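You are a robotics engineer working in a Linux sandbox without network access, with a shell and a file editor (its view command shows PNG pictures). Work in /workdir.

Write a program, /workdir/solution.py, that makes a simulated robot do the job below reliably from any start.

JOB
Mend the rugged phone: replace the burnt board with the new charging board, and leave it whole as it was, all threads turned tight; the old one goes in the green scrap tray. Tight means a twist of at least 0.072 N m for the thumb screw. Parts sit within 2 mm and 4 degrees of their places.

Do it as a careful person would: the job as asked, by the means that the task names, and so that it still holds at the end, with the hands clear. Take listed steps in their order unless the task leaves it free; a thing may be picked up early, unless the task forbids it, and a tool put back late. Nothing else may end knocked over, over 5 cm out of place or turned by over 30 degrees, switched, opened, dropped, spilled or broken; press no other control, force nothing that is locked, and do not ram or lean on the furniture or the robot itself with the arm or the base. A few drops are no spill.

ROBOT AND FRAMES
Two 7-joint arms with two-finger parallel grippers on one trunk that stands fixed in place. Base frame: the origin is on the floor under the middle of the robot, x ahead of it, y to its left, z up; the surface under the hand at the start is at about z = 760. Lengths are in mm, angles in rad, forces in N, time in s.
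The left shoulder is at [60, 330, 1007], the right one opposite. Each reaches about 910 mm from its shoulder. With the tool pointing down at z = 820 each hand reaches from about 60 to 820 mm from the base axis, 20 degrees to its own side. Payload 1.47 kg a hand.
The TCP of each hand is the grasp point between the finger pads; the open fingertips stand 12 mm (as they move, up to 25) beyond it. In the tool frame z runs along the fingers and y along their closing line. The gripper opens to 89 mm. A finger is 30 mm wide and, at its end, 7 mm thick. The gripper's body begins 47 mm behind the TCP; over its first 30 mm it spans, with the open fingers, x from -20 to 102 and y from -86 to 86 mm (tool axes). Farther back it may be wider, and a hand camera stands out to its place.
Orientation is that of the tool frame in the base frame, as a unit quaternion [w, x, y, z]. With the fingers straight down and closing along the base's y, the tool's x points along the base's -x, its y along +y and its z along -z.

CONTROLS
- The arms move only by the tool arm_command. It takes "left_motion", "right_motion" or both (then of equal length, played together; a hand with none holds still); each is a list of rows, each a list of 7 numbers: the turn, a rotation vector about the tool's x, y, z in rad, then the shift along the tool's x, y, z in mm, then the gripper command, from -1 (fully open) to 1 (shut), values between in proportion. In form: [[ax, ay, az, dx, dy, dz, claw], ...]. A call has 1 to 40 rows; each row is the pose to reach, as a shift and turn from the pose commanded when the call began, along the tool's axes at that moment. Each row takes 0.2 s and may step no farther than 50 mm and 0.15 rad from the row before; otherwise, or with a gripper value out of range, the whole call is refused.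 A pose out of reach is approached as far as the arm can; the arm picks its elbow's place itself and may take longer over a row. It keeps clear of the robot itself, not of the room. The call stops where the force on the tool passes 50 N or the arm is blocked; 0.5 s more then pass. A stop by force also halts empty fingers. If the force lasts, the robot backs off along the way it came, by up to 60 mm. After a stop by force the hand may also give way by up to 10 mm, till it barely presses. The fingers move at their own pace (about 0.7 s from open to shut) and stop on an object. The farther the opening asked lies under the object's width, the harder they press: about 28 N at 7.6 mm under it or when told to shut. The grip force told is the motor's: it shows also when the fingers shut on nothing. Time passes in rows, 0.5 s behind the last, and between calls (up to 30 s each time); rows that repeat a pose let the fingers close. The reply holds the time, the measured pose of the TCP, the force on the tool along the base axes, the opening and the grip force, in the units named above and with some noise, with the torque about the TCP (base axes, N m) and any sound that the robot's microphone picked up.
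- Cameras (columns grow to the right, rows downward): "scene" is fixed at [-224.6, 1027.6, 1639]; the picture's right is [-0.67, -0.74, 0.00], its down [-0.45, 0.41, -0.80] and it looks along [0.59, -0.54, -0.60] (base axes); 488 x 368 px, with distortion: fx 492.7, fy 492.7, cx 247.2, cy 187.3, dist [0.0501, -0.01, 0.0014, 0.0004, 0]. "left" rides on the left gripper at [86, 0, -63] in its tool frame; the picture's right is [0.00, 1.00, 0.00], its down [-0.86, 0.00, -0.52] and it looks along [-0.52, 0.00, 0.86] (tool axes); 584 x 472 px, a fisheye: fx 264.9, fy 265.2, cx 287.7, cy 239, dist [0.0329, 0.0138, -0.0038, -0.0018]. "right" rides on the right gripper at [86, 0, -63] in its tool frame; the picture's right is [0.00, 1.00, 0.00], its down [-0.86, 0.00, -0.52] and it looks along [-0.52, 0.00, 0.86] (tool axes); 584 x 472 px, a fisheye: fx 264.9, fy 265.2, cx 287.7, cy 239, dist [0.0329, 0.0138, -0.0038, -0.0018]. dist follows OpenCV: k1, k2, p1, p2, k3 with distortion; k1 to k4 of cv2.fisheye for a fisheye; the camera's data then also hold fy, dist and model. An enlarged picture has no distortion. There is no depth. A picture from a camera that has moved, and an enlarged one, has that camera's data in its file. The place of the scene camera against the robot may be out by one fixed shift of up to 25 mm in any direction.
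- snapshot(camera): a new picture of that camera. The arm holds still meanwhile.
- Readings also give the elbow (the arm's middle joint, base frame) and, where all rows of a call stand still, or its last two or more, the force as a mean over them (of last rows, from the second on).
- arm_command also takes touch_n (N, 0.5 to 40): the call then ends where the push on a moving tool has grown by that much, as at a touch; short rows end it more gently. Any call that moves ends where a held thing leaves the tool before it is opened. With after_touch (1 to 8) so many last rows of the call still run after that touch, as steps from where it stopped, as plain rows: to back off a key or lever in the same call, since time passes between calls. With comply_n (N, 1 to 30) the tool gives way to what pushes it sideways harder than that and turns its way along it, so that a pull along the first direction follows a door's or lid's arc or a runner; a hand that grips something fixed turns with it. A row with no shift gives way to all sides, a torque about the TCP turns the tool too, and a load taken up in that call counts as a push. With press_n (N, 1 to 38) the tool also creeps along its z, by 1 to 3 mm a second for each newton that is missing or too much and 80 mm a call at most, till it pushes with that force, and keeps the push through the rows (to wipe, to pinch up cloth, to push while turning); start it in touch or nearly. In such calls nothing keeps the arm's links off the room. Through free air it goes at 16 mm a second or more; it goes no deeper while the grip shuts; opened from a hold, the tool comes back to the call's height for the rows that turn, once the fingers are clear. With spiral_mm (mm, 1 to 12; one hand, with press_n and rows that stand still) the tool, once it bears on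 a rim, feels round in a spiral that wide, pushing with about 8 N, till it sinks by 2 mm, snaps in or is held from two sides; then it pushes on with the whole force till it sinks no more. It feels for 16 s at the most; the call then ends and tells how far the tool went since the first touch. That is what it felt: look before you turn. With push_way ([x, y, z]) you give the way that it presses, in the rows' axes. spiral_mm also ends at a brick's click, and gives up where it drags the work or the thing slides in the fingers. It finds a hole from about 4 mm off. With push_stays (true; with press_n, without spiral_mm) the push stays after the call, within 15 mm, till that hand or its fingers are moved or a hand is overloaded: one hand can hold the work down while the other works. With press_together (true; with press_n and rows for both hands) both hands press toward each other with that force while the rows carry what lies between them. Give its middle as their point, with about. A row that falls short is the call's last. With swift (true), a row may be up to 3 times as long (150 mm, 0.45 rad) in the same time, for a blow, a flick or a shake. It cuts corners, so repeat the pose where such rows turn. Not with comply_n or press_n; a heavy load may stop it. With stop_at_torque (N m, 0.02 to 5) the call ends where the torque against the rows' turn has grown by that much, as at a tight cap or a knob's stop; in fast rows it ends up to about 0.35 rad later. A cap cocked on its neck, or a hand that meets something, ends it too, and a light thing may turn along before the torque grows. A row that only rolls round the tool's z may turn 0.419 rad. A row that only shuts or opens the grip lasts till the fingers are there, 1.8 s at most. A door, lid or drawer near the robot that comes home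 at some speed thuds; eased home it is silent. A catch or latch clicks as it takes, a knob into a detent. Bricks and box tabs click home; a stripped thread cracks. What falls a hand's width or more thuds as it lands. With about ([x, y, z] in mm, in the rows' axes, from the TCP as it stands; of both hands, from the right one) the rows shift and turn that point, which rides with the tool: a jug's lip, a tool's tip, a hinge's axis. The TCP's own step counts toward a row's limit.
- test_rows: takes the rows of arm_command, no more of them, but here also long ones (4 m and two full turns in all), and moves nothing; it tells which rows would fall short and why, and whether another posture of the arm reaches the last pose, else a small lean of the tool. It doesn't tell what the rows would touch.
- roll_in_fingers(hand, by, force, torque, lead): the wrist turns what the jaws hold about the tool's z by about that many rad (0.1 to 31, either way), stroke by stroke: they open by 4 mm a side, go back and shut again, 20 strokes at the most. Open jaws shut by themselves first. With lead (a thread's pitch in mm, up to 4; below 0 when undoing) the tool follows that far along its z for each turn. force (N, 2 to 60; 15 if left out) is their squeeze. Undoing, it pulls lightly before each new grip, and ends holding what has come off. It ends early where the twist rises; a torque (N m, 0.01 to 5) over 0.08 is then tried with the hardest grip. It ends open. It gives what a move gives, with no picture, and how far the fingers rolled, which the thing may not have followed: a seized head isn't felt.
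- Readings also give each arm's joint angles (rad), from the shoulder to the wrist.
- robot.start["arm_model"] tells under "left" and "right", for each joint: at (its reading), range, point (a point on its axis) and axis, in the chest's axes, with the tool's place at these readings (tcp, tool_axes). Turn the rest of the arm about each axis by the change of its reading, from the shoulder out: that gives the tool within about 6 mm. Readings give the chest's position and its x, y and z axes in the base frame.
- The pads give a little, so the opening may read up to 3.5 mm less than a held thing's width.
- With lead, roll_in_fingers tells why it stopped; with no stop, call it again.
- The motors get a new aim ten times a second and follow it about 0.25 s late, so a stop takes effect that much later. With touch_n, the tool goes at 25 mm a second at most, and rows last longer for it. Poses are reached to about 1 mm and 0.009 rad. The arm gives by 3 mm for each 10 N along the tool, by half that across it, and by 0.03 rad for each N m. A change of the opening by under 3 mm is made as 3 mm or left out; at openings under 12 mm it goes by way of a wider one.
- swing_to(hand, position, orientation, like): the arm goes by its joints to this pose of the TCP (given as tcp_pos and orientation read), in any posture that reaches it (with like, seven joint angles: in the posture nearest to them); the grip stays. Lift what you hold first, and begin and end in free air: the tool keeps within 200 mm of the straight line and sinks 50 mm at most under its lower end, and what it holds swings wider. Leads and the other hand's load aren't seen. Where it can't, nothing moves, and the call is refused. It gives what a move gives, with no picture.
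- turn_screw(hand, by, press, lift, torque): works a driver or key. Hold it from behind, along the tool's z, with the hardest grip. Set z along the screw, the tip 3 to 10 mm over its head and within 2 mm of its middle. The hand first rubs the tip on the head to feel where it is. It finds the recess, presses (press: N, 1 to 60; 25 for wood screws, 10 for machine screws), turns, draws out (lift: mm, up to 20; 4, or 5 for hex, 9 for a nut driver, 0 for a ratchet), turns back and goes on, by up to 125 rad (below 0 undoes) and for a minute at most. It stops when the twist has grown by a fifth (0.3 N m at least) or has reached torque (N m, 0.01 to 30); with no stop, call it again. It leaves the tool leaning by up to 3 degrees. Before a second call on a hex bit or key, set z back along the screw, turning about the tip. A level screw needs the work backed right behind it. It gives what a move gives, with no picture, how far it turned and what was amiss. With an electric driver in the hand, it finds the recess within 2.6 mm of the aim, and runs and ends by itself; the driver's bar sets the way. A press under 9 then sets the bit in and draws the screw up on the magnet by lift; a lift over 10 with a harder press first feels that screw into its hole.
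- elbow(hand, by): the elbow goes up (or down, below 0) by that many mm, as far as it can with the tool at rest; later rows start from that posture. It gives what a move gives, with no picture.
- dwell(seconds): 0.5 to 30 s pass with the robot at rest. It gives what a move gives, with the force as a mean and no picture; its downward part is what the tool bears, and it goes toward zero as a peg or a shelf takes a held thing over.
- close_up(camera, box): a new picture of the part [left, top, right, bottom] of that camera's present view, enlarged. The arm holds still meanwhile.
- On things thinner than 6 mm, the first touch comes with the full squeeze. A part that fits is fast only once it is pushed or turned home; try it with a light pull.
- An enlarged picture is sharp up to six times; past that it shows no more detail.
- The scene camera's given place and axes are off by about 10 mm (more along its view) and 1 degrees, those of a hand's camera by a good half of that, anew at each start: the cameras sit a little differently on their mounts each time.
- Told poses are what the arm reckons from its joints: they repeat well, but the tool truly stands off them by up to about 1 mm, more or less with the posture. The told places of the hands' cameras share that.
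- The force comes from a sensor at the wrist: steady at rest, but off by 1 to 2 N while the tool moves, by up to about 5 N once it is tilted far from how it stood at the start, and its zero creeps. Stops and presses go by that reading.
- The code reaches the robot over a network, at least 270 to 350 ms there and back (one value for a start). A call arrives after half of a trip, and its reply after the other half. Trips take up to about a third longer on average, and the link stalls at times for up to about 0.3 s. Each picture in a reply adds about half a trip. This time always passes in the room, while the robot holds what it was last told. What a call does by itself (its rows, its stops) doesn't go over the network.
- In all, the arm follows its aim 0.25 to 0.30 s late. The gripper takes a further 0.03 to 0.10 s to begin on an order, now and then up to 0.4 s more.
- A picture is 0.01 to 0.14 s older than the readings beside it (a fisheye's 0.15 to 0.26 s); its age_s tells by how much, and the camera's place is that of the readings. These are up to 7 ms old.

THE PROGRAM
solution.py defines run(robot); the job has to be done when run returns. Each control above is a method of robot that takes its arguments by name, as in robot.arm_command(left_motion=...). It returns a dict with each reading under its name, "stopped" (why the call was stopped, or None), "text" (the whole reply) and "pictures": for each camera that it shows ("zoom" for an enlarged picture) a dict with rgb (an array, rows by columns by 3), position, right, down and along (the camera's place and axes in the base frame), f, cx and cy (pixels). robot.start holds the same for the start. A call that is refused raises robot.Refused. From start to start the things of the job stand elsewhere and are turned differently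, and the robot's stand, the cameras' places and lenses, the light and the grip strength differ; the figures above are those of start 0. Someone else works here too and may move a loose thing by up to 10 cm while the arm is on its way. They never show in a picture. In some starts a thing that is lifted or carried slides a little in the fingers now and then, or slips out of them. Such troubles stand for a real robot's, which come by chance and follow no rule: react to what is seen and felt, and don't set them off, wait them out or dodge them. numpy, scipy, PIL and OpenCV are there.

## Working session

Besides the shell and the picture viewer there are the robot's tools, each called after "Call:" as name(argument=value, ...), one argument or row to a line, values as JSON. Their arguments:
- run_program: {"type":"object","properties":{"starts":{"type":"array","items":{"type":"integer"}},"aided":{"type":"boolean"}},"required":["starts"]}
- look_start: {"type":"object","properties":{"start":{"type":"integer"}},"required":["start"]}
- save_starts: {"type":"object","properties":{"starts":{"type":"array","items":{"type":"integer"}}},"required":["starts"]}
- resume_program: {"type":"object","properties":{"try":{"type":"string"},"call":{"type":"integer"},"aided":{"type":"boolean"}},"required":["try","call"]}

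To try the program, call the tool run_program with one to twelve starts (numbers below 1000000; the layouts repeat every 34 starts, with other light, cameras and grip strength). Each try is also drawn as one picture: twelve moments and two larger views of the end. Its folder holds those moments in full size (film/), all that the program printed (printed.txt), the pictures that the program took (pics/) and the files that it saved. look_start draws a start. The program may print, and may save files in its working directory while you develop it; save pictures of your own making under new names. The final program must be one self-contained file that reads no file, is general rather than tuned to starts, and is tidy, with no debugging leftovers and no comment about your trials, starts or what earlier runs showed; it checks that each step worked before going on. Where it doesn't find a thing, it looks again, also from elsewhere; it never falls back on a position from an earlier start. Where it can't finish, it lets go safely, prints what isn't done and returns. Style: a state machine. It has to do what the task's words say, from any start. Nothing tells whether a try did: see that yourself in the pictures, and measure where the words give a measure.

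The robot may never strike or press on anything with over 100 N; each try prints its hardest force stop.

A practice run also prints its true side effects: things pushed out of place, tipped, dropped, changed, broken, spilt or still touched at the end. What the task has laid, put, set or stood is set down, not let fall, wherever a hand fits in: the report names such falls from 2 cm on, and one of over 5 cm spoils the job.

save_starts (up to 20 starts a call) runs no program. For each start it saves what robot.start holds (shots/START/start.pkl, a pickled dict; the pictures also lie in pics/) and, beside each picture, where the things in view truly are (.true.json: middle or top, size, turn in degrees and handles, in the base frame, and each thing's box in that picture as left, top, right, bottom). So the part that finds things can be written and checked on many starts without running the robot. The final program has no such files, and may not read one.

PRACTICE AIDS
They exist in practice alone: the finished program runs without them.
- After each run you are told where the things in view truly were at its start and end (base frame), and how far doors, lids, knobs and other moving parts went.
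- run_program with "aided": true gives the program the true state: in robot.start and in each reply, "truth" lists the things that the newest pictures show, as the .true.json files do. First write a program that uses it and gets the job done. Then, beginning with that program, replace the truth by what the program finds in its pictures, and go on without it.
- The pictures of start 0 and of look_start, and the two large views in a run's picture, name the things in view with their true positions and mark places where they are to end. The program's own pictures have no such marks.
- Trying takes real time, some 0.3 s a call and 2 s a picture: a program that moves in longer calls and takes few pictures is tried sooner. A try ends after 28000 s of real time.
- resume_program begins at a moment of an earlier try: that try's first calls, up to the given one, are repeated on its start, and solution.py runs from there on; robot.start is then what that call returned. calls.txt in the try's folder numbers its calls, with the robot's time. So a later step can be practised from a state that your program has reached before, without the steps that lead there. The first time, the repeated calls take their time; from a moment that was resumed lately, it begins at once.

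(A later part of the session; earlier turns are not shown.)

View /workdir/v/a.png

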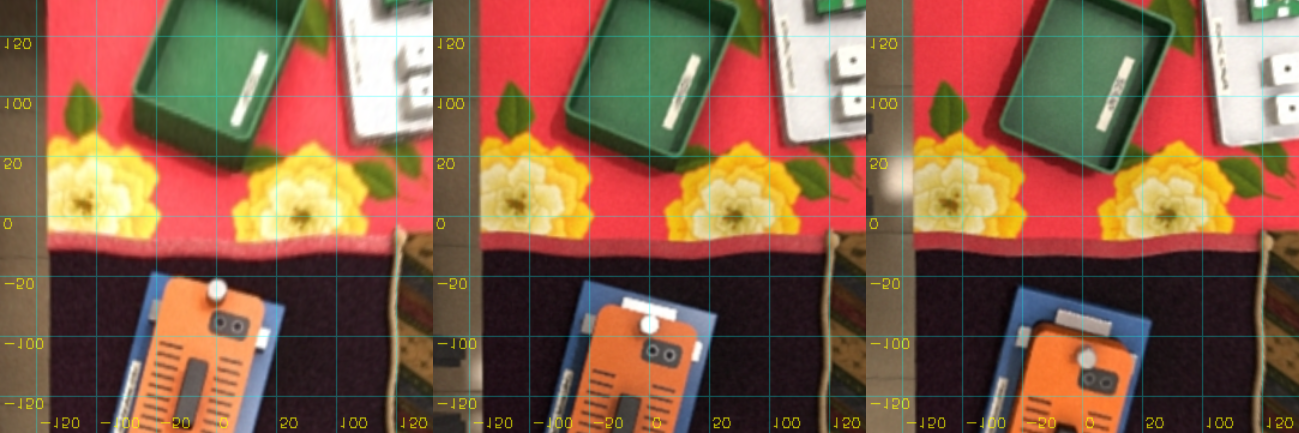

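```bash
cd /workdir && wc -l src/*.py && ls runs | tail -30
```

```text
   16 src/00_head.py
  165 src/10_vision.py
  190 src/20_match.py
  179 src/30_parts.py
  217 src/40_hand.py
   95 src/50_bench.py
  685 src/60_job.py
    2 src/90_run.py
 1549 total
025_start80
025_start83
026_start37
026_start40
026_start50
026_start55
026_start68
026_start76
026_start78
026_start80
027_start80
028_start101
028_start102
028_start103
028_start104
028_start105
028_start106
029_start107
029_start108
029_start109
029_start110
029_start111
029_start112
029_start113
029_start114
029_start115
029_start116
029_start117
029_start118
tmp
```

```bash
cd /workdir && cat src/00_head.py src/10_vision.py src/20_match.py
```

```text
"""Replaces the burnt charging board of a rugged phone.

The left hand fetches the new board; the right hand opens the phone, swaps the boards and closes it again.
Every part is found in the hand cameras' pictures before it is taken and checked there after it is set down.
Lengths are in mm, angles in rad, forces in N.
"""
from collections import Counter, namedtuple
from enum import Enum
from itertools import combinations

import cv2
import numpy as np
from scipy import ndimage
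from scipy.optimize import least_squares
from scipy.spatial.transform import Rotation

# ---------------------------------------------------------------- geometry

UP = np.array([0.0, 0.0, 1.0])
OPEN = 88.8


def tip_length(width):
    """How far the fingertips stand beyond the TCP at an opening."""
    return float(np.interp(width, (0, 14, 26, 40, 56, 72, OPEN), (24.5, 25.3, 25.3, 24.3, 22.1, 18.2, 12.2)))


def rot(axis, angle):
    return Rotation.from_euler(axis, angle).as_matrix()


def rotvec(v):
    return Rotation.from_rotvec(v).as_matrix()


def pointing_down(yaw, lean=0.0):
    """Tool axes with the fingers down. A lean raises the camera's side and sends the fingertips towards it."""
    return rot("z", yaw) @ np.diag([-1.0, 1.0, -1.0]) @ rot("y", lean)


def wrap(angle):
    return (angle + np.pi) % (2 * np.pi) - np.pi


class Pose:
    """A rigid frame. `a @ b` chains two frames, `a(points)` maps points out of the frame."""

    def __init__(self, p=(0, 0, 0), R=None):
        self.p = np.array(p, float)
        self.R = np.eye(3) if R is None else np.array(R, float)

    @staticmethod
    def level(x, y, z, yaw=0.0):
        return Pose((x, y, z), rot("z", yaw))

    def __matmul__(self, other):
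        return Pose(self(other.p), self.R @ other.R)

    def __call__(self, points):
        return np.asarray(points, float) @ self.R.T + self.p

    def inv(self):
        return Pose(-self.R.T @ self.p, self.R.T)

    def moved(self, shift):
        return Pose(self.p + shift, self.R)

    def at_height(self, z):
        return Pose((self.p[0], self.p[1], z), self.R)

    def level_frame(self):
        return Pose.level(*self.p, self.yaw)

    def nudged(self, six):
        """Shifted and turned along its own axes by [dx, dy, dz, rx, ry, rz]."""
        return self @ Pose(six[:3], rotvec(six[3:]))

    @property
    def yaw(self):
        return float(np.arctan2(self.R[1, 0], self.R[0, 0]))

    @property
    def tilt(self):
        return float(np.arccos(np.clip(abs(self.R[2, 2]), 0, 1)))

    @property
    def turn(self):
        return Rotation.from_matrix(self.R).as_rotvec()

    @property
    def angle(self):
        return float(np.linalg.norm(self.turn))


def rectangle(x0, x1, y0, y1):
    return np.array([[x0, y0], [x1, y0], [x1, y1], [x0, y1]], float)


def chamfered(x0, x1, y0, y1, cut):
    return np.array([[x0, y0 + cut], [x0 + cut, y0], [x1 - cut, y0], [x1, y0 + cut],
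                     [x1, y1 - cut], [x1 - cut, y1], [x0 + cut, y1], [x0, y1 - cut]], float)


def disc(x, y, radius, corners=20):
    a = np.arange(corners) * 2 * np.pi / corners
    return np.c_[x + radius * np.cos(a), y + radius * np.sin(a)]


def raised(outline, z):
    return np.c_[outline, np.full(len(outline), z)]


# ---------------------------------------------------------------- pictures

class View:
    """A picture and the camera that took it; `mount` corrects the camera's told place."""

    def __init__(self, picture, mount=None, tool=None, width=OPEN):
        self.picture, self.tool, self.width = picture, tool, width
        self.rgb = np.asarray(picture["rgb"], np.float32)
        u, _, vt = np.linalg.svd(np.column_stack([picture[k] for k in ("right", "down", "along")]))
        self.told = Pose(picture["position"], u @ vt)
        self.camera = self.told @ (mount or Pose())

    def project(self, points, camera=None):
        x, y, z = np.atleast_2d((camera or self.camera).inv()(points)).T
        pic = self.picture
        if pic.get("model") == "fisheye":
            r = np.hypot(x, y) + 1e-9
            t = np.arctan2(r, z)
            scale = t * np.polyval([*pic["dist"][3::-1], 1], t * t) / r
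        else:
            scale = 1 / np.maximum(z, 1e-3)
        return np.c_[pic["cx"] + pic["f"] * x * scale, pic["cy"] + pic.get("fy", pic["f"]) * y * scale]

    def inside(self, uv, margin=1):
        rows, columns = self.rgb.shape[:2]
        return ((uv[..., 0] >= margin) & (uv[..., 0] < columns - 1 - margin)
                & (uv[..., 1] >= margin) & (uv[..., 1] < rows - 1 - margin))

    def behind(self, frame, corners, points):
        """Which points a box covers that is given by two opposite corners in a frame."""
        eye = frame.inv()(self.camera.p)
        hits = (np.array(corners)[:, None] - eye) / (frame.inv()(points) - eye + 1e-9)
        enter, leave = hits.min(0).max(1), hits.max(0).min(1)
        return (enter < leave) & (enter < 1)

    def hidden(self, points, margin=0.0):
        """Which points the hand's own fingers cover."""
        inner, outer, tip = self.width / 2 - 0.5 - margin, self.width / 2 + 14 + margin, tip_length(self.width) + 1
        return np.any([self.behind(self.tool, [[-16 - margin, side * inner, -50], [16 + margin, side * outer, tip + margin]],
                                   points) for side in (-1, 1)], axis=0)

    def pixels_per_mm(self, point):
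        return self.picture["f"] / np.linalg.norm(point - self.camera.p)

    def plan(self, frame, half_x, half_y, step):
        return Plan(self, frame, half_x, half_y, step)


class Plan:
    """A view resampled onto the x-y plane of a frame: columns run along x, rows along y."""

    def __init__(self, view, frame, half_x, half_y, step):
        self.frame, self.step = frame, step
        self.middle = np.array([round(half_x / step), round(half_y / step)])
        columns, rows = np.meshgrid(np.arange(2 * self.middle[0] + 1), np.arange(2 * self.middle[1] + 1))
        self.points = self.point(np.c_[columns.ravel(), rows.ravel()]).reshape(*rows.shape, 3)
        uv = view.project(self.points.reshape(-1, 3)).reshape(*rows.shape, 2).astype(np.float32)
        rgb = view.rgb
        blur = 0.4 * step * view.pixels_per_mm(frame.p)
        if blur > 0.5:
            rgb = cv2.GaussianBlur(rgb, (0, 0), blur)
        self.rgb = cv2.remap(rgb, uv[..., 0], uv[..., 1], cv2.INTER_LINEAR, borderMode=cv2.BORDER_REPLICATE)
        self.seen = view.inside(uv)

    def point(self, cells):
        return self.frame(raised((np.atleast_2d(cells) - self.middle) * self.step, 0))

    def cell(self, points):
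        return np.atleast_2d(self.frame.inv()(points))[:, :2] / self.step + self.middle
# ---------------------------------------------------------------- matching patterns to pictures

class Patch:
    """A flat, evenly coloured area of a part. With `against`, its rim serves for exact fits."""

    def __init__(self, outline, z, colour, against=None):
        self.outline, self.z = np.asarray(outline, float), z
        self.colour = None if colour is None else np.array(colour, float)
        self.against = against


class Pattern:
    """What a part looks like from above, in its own frame."""

    def __init__(self, patches, spacing):
        self.patches = patches
        points, normals, weights = [], [], []
        for patch in patches:
            if patch.against is None:
                continue
            weight = patch.colour - patch.against
            for a, b in zip(patch.outline, np.roll(patch.outline, -1, axis=0)):
                length = np.linalg.norm(b - a)
                count = max(1, int(length / spacing))
                for k in range(count):
                    points.append([*(a + (b - a) * (k + 1) / (count + 1)), patch.z])
                    normals.append([(b[1] - a[1]) / length, (a[0] - b[0]) / length, 0])
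                    weights.append(weight / np.linalg.norm(weight))
        self.points, self.normals, self.weights = map(np.array, (points, normals, weights))
        self.radius = max(np.linalg.norm(patch.outline, axis=1).max() for patch in patches)

    def paint(self, yaw, step):
        """The pattern as a small picture and the mask of its known cells."""
        fine, half = 3, int(self.radius / step) + 2
        size = 2 * half + 1
        canvas = np.zeros((size * fine, size * fine, 4), np.float32)
        for patch in self.patches:
            cells = (patch.outline @ rot("z", yaw)[:2, :2].T / step + half + 0.5) * fine - 0.5
            value = (0, 0, 0, 0) if patch.colour is None else (*patch.colour, 1)
            cv2.fillPoly(canvas, [np.round(cells * 16).astype(np.int32)], value, shift=4)
        canvas = cv2.resize(canvas, (size, size), interpolation=cv2.INTER_AREA)
        cover = cv2.GaussianBlur(canvas, (0, 0), 0.7)
        return cover[..., :3] / np.maximum(cover[..., 3:], 1e-3), (canvas[..., 3] > 0.9).astype(np.float32)


def search(view, pattern, frame, reach, turns, step, keep=3):
    """The likeliest poses of a pattern in a frame's plane, within `reach` of its origin, as (likeness, pose)."""
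    half = reach + pattern.radius + 3 * step
    plan = view.plan(frame, half, half, step)
    image = plan.rgb - plan.rgb.mean()
    squares = (image ** 2).sum(2)
    best, best_turn = -1.0, 0.0
    for turn in turns:
        colours, mask = pattern.paint(turn, step)
        cells = mask.sum()
        template = (colours - (colours * mask[..., None]).sum() / (3 * cells)) * mask[..., None]
        product = cv2.matchTemplate(image, template.astype(np.float32), cv2.TM_CCORR)
        total = cv2.matchTemplate(image.sum(2), mask, cv2.TM_CCORR)
        spread = cv2.matchTemplate(squares, mask, cv2.TM_CCORR) - total ** 2 / (3 * cells)
        likeness = product / np.sqrt((np.maximum(spread, 0) + 200 * cells) * (template ** 2).sum())
        best_turn = np.where(likeness > best, turn, best_turn)
        best = np.maximum(best, likeness)
    rim = (image.shape[0] - best.shape[0]) // 2
    best = np.where(plan.seen[rim:-rim, rim:-rim], best, -1)
    return [(likeness, Pose(plan.point(np.add(cell, rim))[0], frame.R @ rot("z", best_turn[cell[::-1]])))
            for likeness, cell in peaks(best, keep, max(2, 0.12 * reach / step))]


def search_discs(view, radius, frame, reach, keep=1):
    """The likeliest poses of a mirroring disc, as (likeness, pose). Only its rim and its evenness tell."""
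    step = max(0.15, reach / 150)
    blur, cells = max(0.8, 0.2 / step), radius / step
    plan = view.plan(frame, reach + radius + 2, reach + radius + 2, step)
    down, across = np.gradient(cv2.GaussianBlur(np.log(plan.rgb + 30), (0, 0), blur), axis=(0, 1))

    def strength(slope):
        size = blur * np.linalg.norm(slope, axis=2)
        return size / (size + 0.04)

    rim = np.mean([ndimage.shift(strength(x * across + y * down), (-y * cells, -x * cells), order=1)
                   for x, y in disc(0, 0, 1, 32)], axis=0)
    inner = cv2.getStructuringElement(cv2.MORPH_ELLIPSE, (2 * int(cells - 2.5 * blur - 0.2 / step) + 1,) * 2)
    likeness = rim - cv2.filter2D(strength(np.hypot(across, down)), -1, inner / inner.sum())
    likeness[~plan.seen | (np.linalg.norm(plan.points - frame.p, axis=2) > reach)] = -1
    return [(value, Pose(plan.point(cell)[0], frame.R)) for value, cell in peaks(likeness, keep, cells)]


def peaks(scores, count, apart):
    """The highest scores and their (column, row), some cells apart."""
    scores = scores.astype(np.float32)
    for _ in range(count):
        _, score, _, cell = cv2.minMaxLoc(scores)
        yield score, cell
        cv2.circle(scores, cell, int(apart), -1, -1)


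class Edges:
    """Where a pattern's rims truly lie in a view, sought within `reach` mm of where a pose puts them."""

    def __init__(self, view, pattern, pose, reach, camera=None):
        world = pose(pattern.points)
        normals = pattern.normals @ pose.R.T
        uv = view.project(world, camera)
        along = view.project(world + np.cross(pose.R[:, 2], normals), camera) - uv
        along /= np.linalg.norm(along, axis=1, keepdims=True) + 1e-9
        across = np.c_[-along[:, 1], along[:, 0]]
        scale = ((view.project(world + normals, camera) - uv) * across).sum(1)
        across *= np.sign(scale)[:, None]
        scale = np.maximum(np.abs(scale), 1e-3)
        span = int(2 * np.clip(reach * np.median(scale), 2, 40)) + 6
        offsets = 0.5 * np.arange(-span, span + 1)
        profile = 0
        for side in (-1.0, 0.0, 1.0):
            at = (uv + side * along)[:, None] + offsets[:, None] * across[:, None]
            at = at.astype(np.float32)
            colours = cv2.remap(view.rgb, at[..., 0], at[..., 1], cv2.INTER_CUBIC)
            profile = profile + (colours * pattern.weights[:, None]).sum(2) / 3
        fall = -2 * ndimage.gaussian_filter1d(profile, 2.0, axis=1, order=1)
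        rows = np.arange(len(uv))
        peak = 5 + np.argmax((fall * (1 - 0.4 * (offsets / offsets[-1]) ** 2))[:, 5:-5], axis=1)
        before, here, after = (fall[rows, peak + k] for k in (-1, 0, 1))
        shift = np.clip((after - before) / np.maximum(2 * (2 * here - before - after), 1e-6), -1, 1)
        self.visible = view.inside(uv, 4) & ~view.hidden(world)
        strong = (here > 3.0) & (here >= before - 0.05 * here) & (here >= after - 0.05 * here)
        self.used = self.visible & strong
        self.view, self.points = view, pattern.points[self.used]
        self.across, self.scale = across[self.used], scale[self.used]
        self.pixels = (uv + (offsets[peak] + 0.5 * shift)[:, None] * across)[self.used]

    def misses(self, pose, camera=None):
        """How far, in mm, each rim point lies from the edge found for it."""
        if not len(self.points):
            return np.zeros(0)
        return ((self.view.project(pose(self.points), camera) - self.pixels) * self.across).sum(1) / self.scale

    def hits(self, pose):
        return (np.abs(self.misses(pose)) < np.maximum(0.3, 0.8 / self.scale)).sum()


def robust(misses, scale):
    return np.sign(misses) * np.sqrt(np.log1p((misses / scale) ** 2))


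LEVEL = (30, 30, 0.01, 1e-4, 1e-4, 0.5)
FREE = (30, 30, 30, 0.5, 0.5, 0.5)
HELD = (30, 30, 30, 0.02, 0.5, 0.1)
FIXED = (0.01, 0.01, 0.01, 1e-4, 1e-4, 1e-4)


def fit(views, pattern, pose, doubt=LEVEL, reaches=(2.5, 1.2, 0.6)):
    """Refines a pose on the edges in some views, and tells which share of the rims then agrees with them.

    `doubt` is how far each of the pose's six numbers may be off.
    """
    doubt, six = np.array(doubt, float), np.zeros(6)
    for reach in reaches:
        edges = [Edges(view, pattern, pose.nudged(six * doubt), reach) for view in views]

        def errors(x):
            trial = pose.nudged(x * doubt)
            return np.concatenate([robust(e.misses(trial), 0.25 * reach) for e in edges] + [x])

        six = least_squares(errors, six, x_scale="jac", max_nfev=25).x
    pose = pose.nudged(six * doubt)
    expected = max(sum(e.visible.sum() for e in edges), 0.27 * len(pattern.points))
    return pose, sum(e.hits(pose) for e in edges) / expected


def solve_mount(sightings, pattern, pose, pose_doubt):
    """How a hand's camera truly sits, and where the pattern is, from (view, fitted pose) pairs."""
    doubt = np.r_[[6, 6, 6, 0.012, 0.012, 0.012], pose_doubt]
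    edges = [Edges(view, pattern, seen, 0.6) for view, seen in sightings]
    targets = [view.camera.inv()(seen(pattern.points[::12])) for view, seen in sightings]

    def unpack(x):
        x = x * doubt
        return Pose(x[:3], rotvec(x[3:6])), pose.nudged(x[6:])

    def rough(x):
        mount, trial = unpack(x)
        return np.concatenate([((view.told @ mount).inv()(trial(pattern.points[::12])) - target).ravel()
                               for (view, _), target in zip(sightings, targets)] + [x])

    def exact(x):
        mount, trial = unpack(x)
        return np.concatenate([robust(e.misses(trial, e.view.told @ mount), 0.4) for e in edges] + [x])

    x = least_squares(exact, least_squares(rough, np.zeros(12)).x, x_scale="jac", max_nfev=40).x
    mount, pose = unpack(x)
    return mount, pose, max(np.median(np.abs(e.misses(pose, e.view.told @ mount))) for e in edges)
```

```bash
cd /workdir && cat src/30_parts.py src/40_hand.py
```

```text
# ---------------------------------------------------------------- the parts
# A part's frame lies on its top face. x runs along the phone towards its speaker end, z points up.

TABLE = 760.0
PHONE_TOP = TABLE + 35.0
POSTS = (-77.0, 77.0)                           # where the screws go
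HEAD, AROUND_HEAD, ON_HEAD = 14.0, 23.0, 5.0    # a screw head's width, and the openings round it and on it
PITCH, THREAD = 0.7, 30.0                       # mm a turn; rad from tight to free
LEAD = PITCH / (2 * np.pi)

ORANGE, SLATE, GREY, WHITE = (215, 110, 55), (65, 65, 70), (115, 115, 130), (210, 210, 220)
BLACK, BLUE, BRASS, YELLOW = (30, 28, 30), (55, 75, 135), (190, 150, 50), (210, 190, 45)
RED, GREEN, OLIVE = (185, 70, 70), (40, 130, 70), (75, 75, 40)

SHELL_PATTERN = Pattern(
    [Patch(chamfered(-86, 86, -38, 38, 8), 0, ORANGE), Patch(rectangle(-25, 25, -9, 9), 0, SLATE),
     Patch(chamfered(-68.95, -51.05, 0.05, 29.95, 3.2), 0.2, SLATE, ORANGE)]
    + [Patch(rectangle(x - 1.22, x + 1.22, y, y + 18), 0.7, SLATE, ORANGE)
       for x in -34.76 + 8 * np.arange(13) for y in (-32, 14)]
    + [Patch(disc(x, 0, 12), 0, None) for x in POSTS], spacing=3.0)

PHONE_PATTERN = Pattern(
    [Patch(rectangle(-72, -38, -27, 27), -11, BLUE), Patch(rectangle(-68, -56, -26, -4), -9.55, WHITE, BLUE)]
    + [Patch(rectangle(-67, -57, y - 5, y + 5), -5.35, WHITE) for y in (8, 21)]
    + [Patch(disc(-62.1, y, 3.25, 12), -5.35, BLACK, WHITE) for y in (8, 21)]
    + [Patch(disc(x, 0, 4.55), -1.8, BRASS) for x in POSTS]
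    + [Patch(disc(x, 0, 2.2, 16), -1.8, BLACK, BRASS) for x in POSTS], spacing=2.0)

BATTERY_PATTERN = Pattern(
    [Patch(rectangle(-33, 31.5, -27, 27), 0, YELLOW), Patch(rectangle(-30, 30, -25, 25), 0, WHITE, YELLOW),
     Patch(rectangle(-33.5, -30.5, -12, 12), 0, RED), Patch(rectangle(-13, 12, -19, -13.5), 0, GREY),
     Patch(rectangle(-19, 18, 2.5, 8), 0, (150, 150, 165)), Patch(rectangle(-23, 23, 11, 17), 0, (150, 150, 165))],
    spacing=2.0)

SPEAKER_PATTERN = Pattern(
    [Patch(rectangle(-14, 14, -27, 27), 0, GREY), Patch(rectangle(-28, -14, -20, 20), 0, GREY),
     Patch(rectangle(-7.95, 7.95, -16.95, 16.95), 0, WHITE, GREY)]
    + [Patch(rectangle(-5.95, 5.95, y - 0.78, y + 0.78), 0, SLATE, WHITE) for y in 3.19 * (np.arange(10) - 4.5)],
    spacing=1.5)


def board_pattern(colour, marks, against=None):
    return Pattern([Patch(rectangle(-11.58, 11.58, -23.58, 23.58), -3, colour, against), *marks,
                    Patch(rectangle(-9.9, 1.9, -21.9, -12.1), -0.3, WHITE, SLATE),
                    Patch(disc(-4, 16, 5), -0.1, WHITE, SLATE)], spacing=1.2)


NEW_BOARD_PATTERN = board_pattern(GREEN, [Patch(rectangle(4.7, 11.7, -4, 4), -1.0, WHITE, SLATE),
                                          Patch(rectangle(-8, -1, -6, 8), -2, SLATE)], against=(66, 46, 56))
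OLD_BOARD_PATTERN = board_pattern(OLIVE, [Patch(disc(*blot), -1, BLACK) for blot in
                                          ((4, 0, 7), (-2, -6, 7), (5, 9, 5), (6, -12, 4))])
SPARE_PATTERN = Pattern([Patch(rectangle(-30, 30, -36, 36), 0, WHITE), *NEW_BOARD_PATTERN.patches], spacing=3.0)


# The tool's pose in a part's frame, the width that it then holds, and how wide the fingers open round it.
Grip = namedtuple("Grip", "pose width opening")


def level_grip(x, depth, width, opening):
    return Grip(Pose((x, 0, tip_length(width) - depth), pointing_down(0)), width, opening)


def corner_grip(corner, yaw, lean, width, opening):
    """A grip by a leaning hand, given by the point between the fingertips' lowest corners."""
    axes = pointing_down(yaw, lean)
    return Grip(Pose(corner - axes @ (-15, 0, tip_length(width)), axes), width, opening)


def board_side_grip(lean, along=0.0):
    """A board taken across its narrow width, by a hand that leans as far as its reach needs."""
    corner = (0, along - 2 / np.tan(lean), -5.4 - 4 * np.sin(lean))
    return corner_grip(corner, -np.pi / 2, lean, 24, 31 if along else 36)


# Only a finger's corner fits between the guides at a board's ends. The hand may lean either way along the phone.
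BOARD_END_GRIPS = (corner_grip((3, 0, -5.4), 0, 0.35, 48, 56), corner_grip((-4.5, 0, -5.4), np.pi, 0.4, 48, 56))

ALL_ROUND = np.radians(np.arange(0, 360, 9))
NEARLY = np.radians(np.arange(-12, 13, 3))
EITHER_WAY = np.r_[NEARLY, NEARLY + np.pi]
ROUGHLY = np.radians([-12, -4, 4, 12, 168, 176, 184, 192])


class Part:
    """A thing to be found and, but for the phone itself, to be handled."""

    def __init__(self, name, pattern, grain, size, height, seat=(0, 0, 0), entry=0, grip=None, rest=None, repeat=0,
                 two_way=False):
        self.name, self.pattern = name, pattern
        self.grain, self.repeat = grain, repeat             # a cell size that resolves its pattern; its period along x
        self.two_way = two_way                              # its pattern looks much the same either way round
        self.size, self.height = np.array(size), height     # half its length and width; its whole height
        self.radius = float(np.hypot(*size))
        self.rest = rest or Pose((0, 0, height))            # how it lies on a flat surface
        self.seat, self.entry = Pose(seat), entry           # its place in the phone; how deep it sinks in there
        self.leeway = max(1.2, 0.3 * entry)                 # it counts as in if it stops no higher than this
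        self.grip = grip                                    # how the right hand takes it
        self.pose = None                                    # where it was last seen
        self.snags = 0                                      # how often in a row the fingers met something beside it

    @property
    def room(self):
        """Half the length and width that it takes up with the open fingers round it."""
        return np.maximum(self.size, (24, self.grip.opening / 2 + 13) if self.grip else 0)

    def lies_on_table(self):
        return abs(self.pose.p[2] - TABLE - self.rest.p[2]) < 4 and abs(self.pose.tilt - self.rest.tilt) < 0.1

    def guesses(self, view, frame, reach):
        """Poses, in a wide stretch round a frame, that are worth a closer look."""
        step = max(2 * self.grain, reach / 130)
        return [pose for _, pose in search(view, self.pattern, frame, reach, ALL_ROUND, step, keep=4)]

    def match(self, view, frame, reach, turns=NEARLY, doubt=FREE):
        """Its pose near a frame as a view shows it, or None."""
        reaches = self.grain * np.array([2, 1.3, 0.8, 0.5])
        guesses = search(view, self.pattern, frame, reach, turns, self.grain, keep=2)
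        fits = [fit([view], self.pattern, guess, doubt, reaches)
                for likeness, guess in guesses if likeness > max(0.25, 0.85 * guesses[0][0])]
        if fits and self.repeat:
            best = max(fits, key=lambda result: result[1])[0]
            fits += [fit([view], self.pattern, best @ Pose((x, 0, 0)), doubt, reaches[2:])
                     for x in (-self.repeat, self.repeat)]
        pose, agreement = max(fits, key=lambda result: result[1], default=(None, 0))
        return pose if agreement > 0.7 else None

    def recognise(self, view, guess):
        """Its pose near a rough guess, or None. It may lie on top of something, or lean against it."""
        ray = (guess.p - view.camera.p) / (guess.p - view.camera.p)[2]
        planes = [guess.moved(ray * higher) @ Pose(R=rotvec((x, y, 0)))
                  for higher in (-6, 9, 24) for x, y in ((0, 0), *disc(0, 0, 0.5, 8))]
        found = [search(view, self.pattern, plane, 10, ROUGHLY, 1.5 * self.grain, keep=1)[0] for plane in planes]
        for plane in [guess] + [pose for _, pose in sorted(found, key=lambda result: -result[0])[:3]]:
            pose = self.match(view, plane, 12, EITHER_WAY)
            if pose and pose.tilt < 0.8 and TABLE < pose.p[2] < PHONE_TOP + 35:
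                flipped = self.two_way and abs(wrap(pose.yaw - self.pose.yaw)) > np.pi / 2
                return pose @ Pose(R=rot("z", np.pi * flipped))
        return None

    def measure(self, view, expected, reach, doubt=FREE):
        """Its pose near the expected one, or None. It is truest if the part lies in the expected plane."""
        pose = self.match(view, expected, reach, doubt=doubt)
        if pose:
            offset = expected.inv() @ pose
            if abs(offset.p[2]) < 2.2 and offset.tilt < np.clip(1.5 / max(self.size), 0.03, 0.07):
                flat, agreement = fit([view], self.pattern, expected @ offset.level_frame().at_height(0), LEVEL)
                return flat if agreement > 0.82 else pose
        return pose


class Screw(Part):
    """A thumb screw, known by the round top of its head. Out of the phone it stands on its flat tip."""

    TOP = 6.3

    def __init__(self, name, x):
        super().__init__(name, None, 0, (7, 7), 16.0, (x, 0, 10 + LEAD * THREAD), 2.7,
                         level_grip(0, 7.8, HEAD, AROUND_HEAD))
        self.fast, self.tight = True, False     # it is in its thread; it has been tightened afresh
        self.undone = 0.0                       # how far it is turned back from tight

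    def guesses(self, view, frame, reach):
        found = search_discs(view, self.TOP, frame.at_height(TABLE + self.height), reach, keep=4)
        return [Pose.level(*pose.p, self.pose.yaw) for _, pose in found]

    def recognise(self, view, guess):
        return self.match(view, guess, 12)

    def match(self, view, frame, reach, turns=None, doubt=FREE):
        likeness, pose = search_discs(view, self.TOP, frame, reach)[0]
        return pose if likeness > 0.45 else None

    def measure(self, view, expected, reach, doubt=FREE):
        """A held screw that seems to have shifted far has slid down the fingers instead."""
        pose = self.match(view, expected, reach)
        if pose and doubt is HELD and np.linalg.norm(pose.p - expected.p) > 1.2:
            ray = pose.p - view.camera.p
            pose = pose.moved(ray * ((expected.p - pose.p)[:2] @ ray[:2]) / (ray[:2] @ ray[:2]))
        return pose
# ---------------------------------------------------------------- the hands

CLEAR = PHONE_TOP + 75.0     # a TCP height at which empty fingers pass over everything low on the bench


class Setback(Exception):
    """A step did not work out; it may be tried again, or the job may go back to an earlier state."""

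    def __init__(self, reason, back_to=None):
        super().__init__(reason)
        self.back_to = back_to


class Hand:
    """One arm with its gripper and camera."""

    ROLL_LIMIT = 2.72
    ELBOW_UP = (-0.26, -0.75, 0.0, 2.45, 0.0, 1.44, -1.83)     # the joints at rest; from here none meets its stop

    def __init__(self, robot, side):
        self.robot, self.side = robot, side
        self.sign = 1 if side == "left" else -1
        self.shoulder = np.array([60.0, 330.0 * self.sign, 1007.0])
        self.lens = robot.start["pictures"][side]
        self.read(robot.start)
        self.eye = self.pose.inv() @ View(self.lens).told
        self.mount = Pose()
        self.opening = OPEN
        self.load = self.hold = self.held_by = None    # the part in the fingers, its pose in the tool, the grip

    def read(self, reply, aim=None):
        """Takes in a reply's readings and tells why its call was stopped, if it was.

        The tool scatters round the pose commanded, so that one is tracked, as a running mean of the readings.
        """
        w, x, y, z = reply[self.side + "_orientation"]
        self.pose = Pose(reply[self.side + "_tcp_pos"], Rotation.from_quat([x, y, z, w]).as_matrix())
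        self.width = reply[self.side + "_width"]
        self.force = np.array(reply.get(self.side + "_mean force", reply[self.side + "_ft_force"]), float)
        self.swivel, self.wrist = (reply[self.side + "_joint angles"][k] for k in (2, 6))
        self.at_rest = False
        stopped = reply.get("stopped")
        miss = (aim or self.pose).inv() @ self.pose
        if aim and not stopped and np.linalg.norm(miss.p) < 4 and miss.angle < 0.04:
            self.readings += 1
            self.aim = aim.nudged(np.r_[miss.p, miss.turn] / min(self.readings, 6))
            return None
        self.aim, self.readings = self.pose, 1
        return stopped or (aim and "it fell short")

    def reaches(self, pose, spare=6.0):
        """Whether the arm reaches a pose, or each of a stack of poses that share their axes."""
        x, y, along = (pose.R.T @ (self.shoulder - pose((0, 0, -246.7))).T)
        return np.hypot(along, np.hypot(x, y) - 76.0) <= 649.0 - spare

    def turns_to(self, pose):
        """Whether the wrist stays well off its stops at a pose."""
        return np.abs(self.heading(pose) - self.bearing(pose.p) - self.sign * np.pi) < self.ROLL_LIMIT - 0.3

    def bearing(self, point):
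        return np.arctan2(point[..., 1] - self.shoulder[1], point[..., 0] - self.shoulder[0])

    def heading(self, pose, wrist=0.0):
        """A pose's yaw, counted on the turn of the wrist that lies nearest to the given one."""
        near = self.bearing(pose.p) + self.sign * (np.pi + wrist)
        return near + wrap(np.arctan2(-pose.R[0, 1], pose.R[1, 1]) - near)

    def send(self, steps, **options):
        """Plays rows of [turn, shift]; tells why they were stopped, if they were."""
        claw = float(np.clip(1 - 2 * self.opening / OPEN, -1, 1))
        rows = [[*map(float, step), claw] for step in steps]
        reply = self.robot.arm_command(**{self.side + "_motion": rows}, **options)
        return self.read(reply, self.aim @ Pose(rows[-1][3:6], rotvec(rows[-1][:3])))

    def move(self, *targets, pace=45.0, **options):
        """Goes through the targets in straight lines, turning the way that keeps the wrist off its stops."""
        poses, start, yaw = [], self.aim, self.heading(self.aim, self.wrist)
        for target in targets:
            turn = self.heading(target) - yaw
            if abs(wrap(turn)) < 0.1:
                turn = wrap(turn)
            bend = Pose(R=start.R.T @ rot("z", -turn) @ target.R).turn
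            count = int(max(np.linalg.norm(target.p - start.p) / pace, (abs(turn) + np.linalg.norm(bend)) / 0.14)) + 1
            poses += [Pose(start.p + t * (target.p - start.p), rot("z", t * turn) @ start.R @ rotvec(t * bend))
                      for t in np.arange(1, count + 1) / count]
            start, yaw = target, yaw + turn
        base = self.aim
        for first in range(0, len(poses), 21):
            steps = [base.inv() @ pose for pose in poses[first:first + 21]]
            stopped = self.send([[*step.turn, *step.p] for step in steps], **options)
            if stopped:
                return stopped
            base = base @ steps[-1]
        return None

    def go(self, *targets, pace=45.0):
        """A move through free air that has to arrive."""
        stopped = self.move(*targets, pace=pace)
        self.check_load()
        if np.linalg.norm(self.pose.p - targets[-1].p) > 8:
            raise Setback(f"the {self.side} hand did not get there ({stopped})")

    def travel(self, target, height, pace=45.0):
        """Goes to a pose by way of a level path on which the TCP keeps at or above `height`."""
        if np.linalg.norm(target.p[:2] - self.aim.p[:2]) < 12:
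            return self.go(target, pace=pace)
        corners = [pose.at_height(height) for pose in (self.aim, target) if pose.p[2] < height - 2]
        return self.go(*corners, target, pace=pace)

    def retire(self):
        """Goes up and back to its own side, and rests there with the elbow up."""
        rest = Pose((320, 400 * self.sign, 1040), pointing_down(self.sign * np.pi / 2))
        if np.linalg.norm(self.pose.p - rest.p) > 10:
            if self.pose.p[2] < CLEAR:
                self.rise(CLEAR - self.pose.p[2], pace=40)
            self.opening = OPEN
            x, y, _ = self.pose.p
            self.move(Pose((min(x, 380), self.sign * max(self.sign * y, -100), 1020), self.pose.R), rest)
        if abs(self.swivel) > 0.3 or np.linalg.norm(self.pose.p - rest.p) > 10:
            x, y, z, w = Rotation.from_matrix(rest.R).as_quat().tolist()
            self.read(self.robot.swing_to(hand=self.side, position=rest.p.tolist(), orientation=[w, x, y, z],
                                          like=list(self.ELBOW_UP)))

    def climb(self, by, pace, **options):
        """Straight up (or down, below 0) without turning; tells whether it was stopped."""
        count = min(int(abs(by) / pace) + 1, 40)
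        start, readings, shift = self.aim, self.readings, self.aim.R.T @ UP * by
        stopped = self.send([[0, 0, 0, *(shift * k / count)] for k in range(1, count + 1)], **options)
        if stopped and np.linalg.norm((self.pose.p - start.p)[:2]) < 2:
            self.aim, self.readings = start.at_height(self.pose.p[2]), readings
        self.check_load()
        return bool(stopped)

    def rise(self, by, pace=20.0):
        self.climb(by, pace)

    def sink(self, by, touch, pace=1.2):
        """Straight down till it touches something; tells whether it did."""
        return self.climb(-by, pace, touch_n=touch)

    def roll(self, angle, sink=0.0, pace=0.41, regrip=None, **options):
        """Turns about the tool's z, after setting the fingers to a new opening if one is given."""
        count = min(int(abs(angle) / pace) + 1, 39)
        steps = [[0, 0, angle * k / count, 0, 0, sink * k / count] for k in range(1, count + 1)]
        if regrip is not None:
            self.opening = regrip
            steps.insert(0, np.zeros(6))
        return self.send(steps, **options)

    def roll_left(self, way):
        """How far the tool can still roll one way (1 or -1) about its z."""
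        return way * self.ROLL_LIMIT + self.sign * self.wrist

    def grip(self, opening):
        self.opening = opening
        self.send([np.zeros(6)])

    def settle(self, rows=2):
        """Waits till the arm has stopped creeping."""
        self.send([np.zeros(6)] * rows)
        self.at_rest = True

    def weigh(self):
        """The load that hangs on the tool, as a mean over a moment at rest."""
        self.settle(4)
        return -self.force[2]

    def feel_round(self, width, force):
        """Presses down and feels round in a spiral till what it holds drops into a recess; tells how far it sank."""
        before = self.pose.p[2]
        self.send([np.zeros(6)] * 2, press_n=force, spiral_mm=width, push_way=(-self.aim.R[2]).tolist())
        self.check_load()
        return before - self.pose.p[2]

    def drag(self, shift, force=3):
        """Presses down and moves sideways, taking along what lies under the fingertips."""
        self.move(self.aim.moved(shift), pace=2.5, press_n=force, push_way=(-self.aim.R[2]).tolist())

    def is_held_down(self, idle, pull):
        """Tries what the fingers grip with a light pull of some mm, and eases it back if it is fast."""
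        self.rise(pull, pace=1)
        fast = self.weigh() - idle > 0.9
        if fast:
            self.sink(pull + 0.5, touch=3, pace=1)
        return fast

    def check_load(self):
        """Raises a setback if the part has left the fingers."""
        part = self.load
        if part and self.width < self.held_by.width - 3:
            part.pose, self.load = (self.pose @ self.hold).level_frame(), None
            raise Setback(f"the {part.name} slipped out of the fingers")

    def looking_from(self, place, axes):
        """The tool's pose that puts the camera at a place."""
        return Pose(place - axes @ self.eye.p, axes)

    def snapshot(self):
        return self.view(self.robot.snapshot(camera=self.side)["pictures"][self.side])

    def close_up(self, point, radius):
        """An enlarged picture of what lies within a radius of a point."""
        if not self.at_rest:
            self.settle()
        ahead = View(self.lens)
        uv = ahead.project(point + raised(disc(0, 0, radius), 0), self.pose @ self.eye @ self.mount)
        size = np.array(ahead.rgb.shape[1::-1])
        low, high = np.clip(uv.min(0), 0, size - 40), np.clip(uv.max(0), 40, size)
        half = min(max((high - low).max() / 2, 30), size.min() / 2)
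        middle = np.clip((low + high) / 2, half, size - half)
        box = [int(v) for v in (*(middle - half), *(middle + half))]
        return self.view(self.robot.close_up(camera=self.side, box=box)["pictures"]["zoom"])

    def view(self, picture):
        """A picture of this hand's camera; its place also tells where the tool has come to rest."""
        self.pose = View(picture).told @ self.eye.inv()
        return View(picture, self.mount, self.pose, self.width)
```

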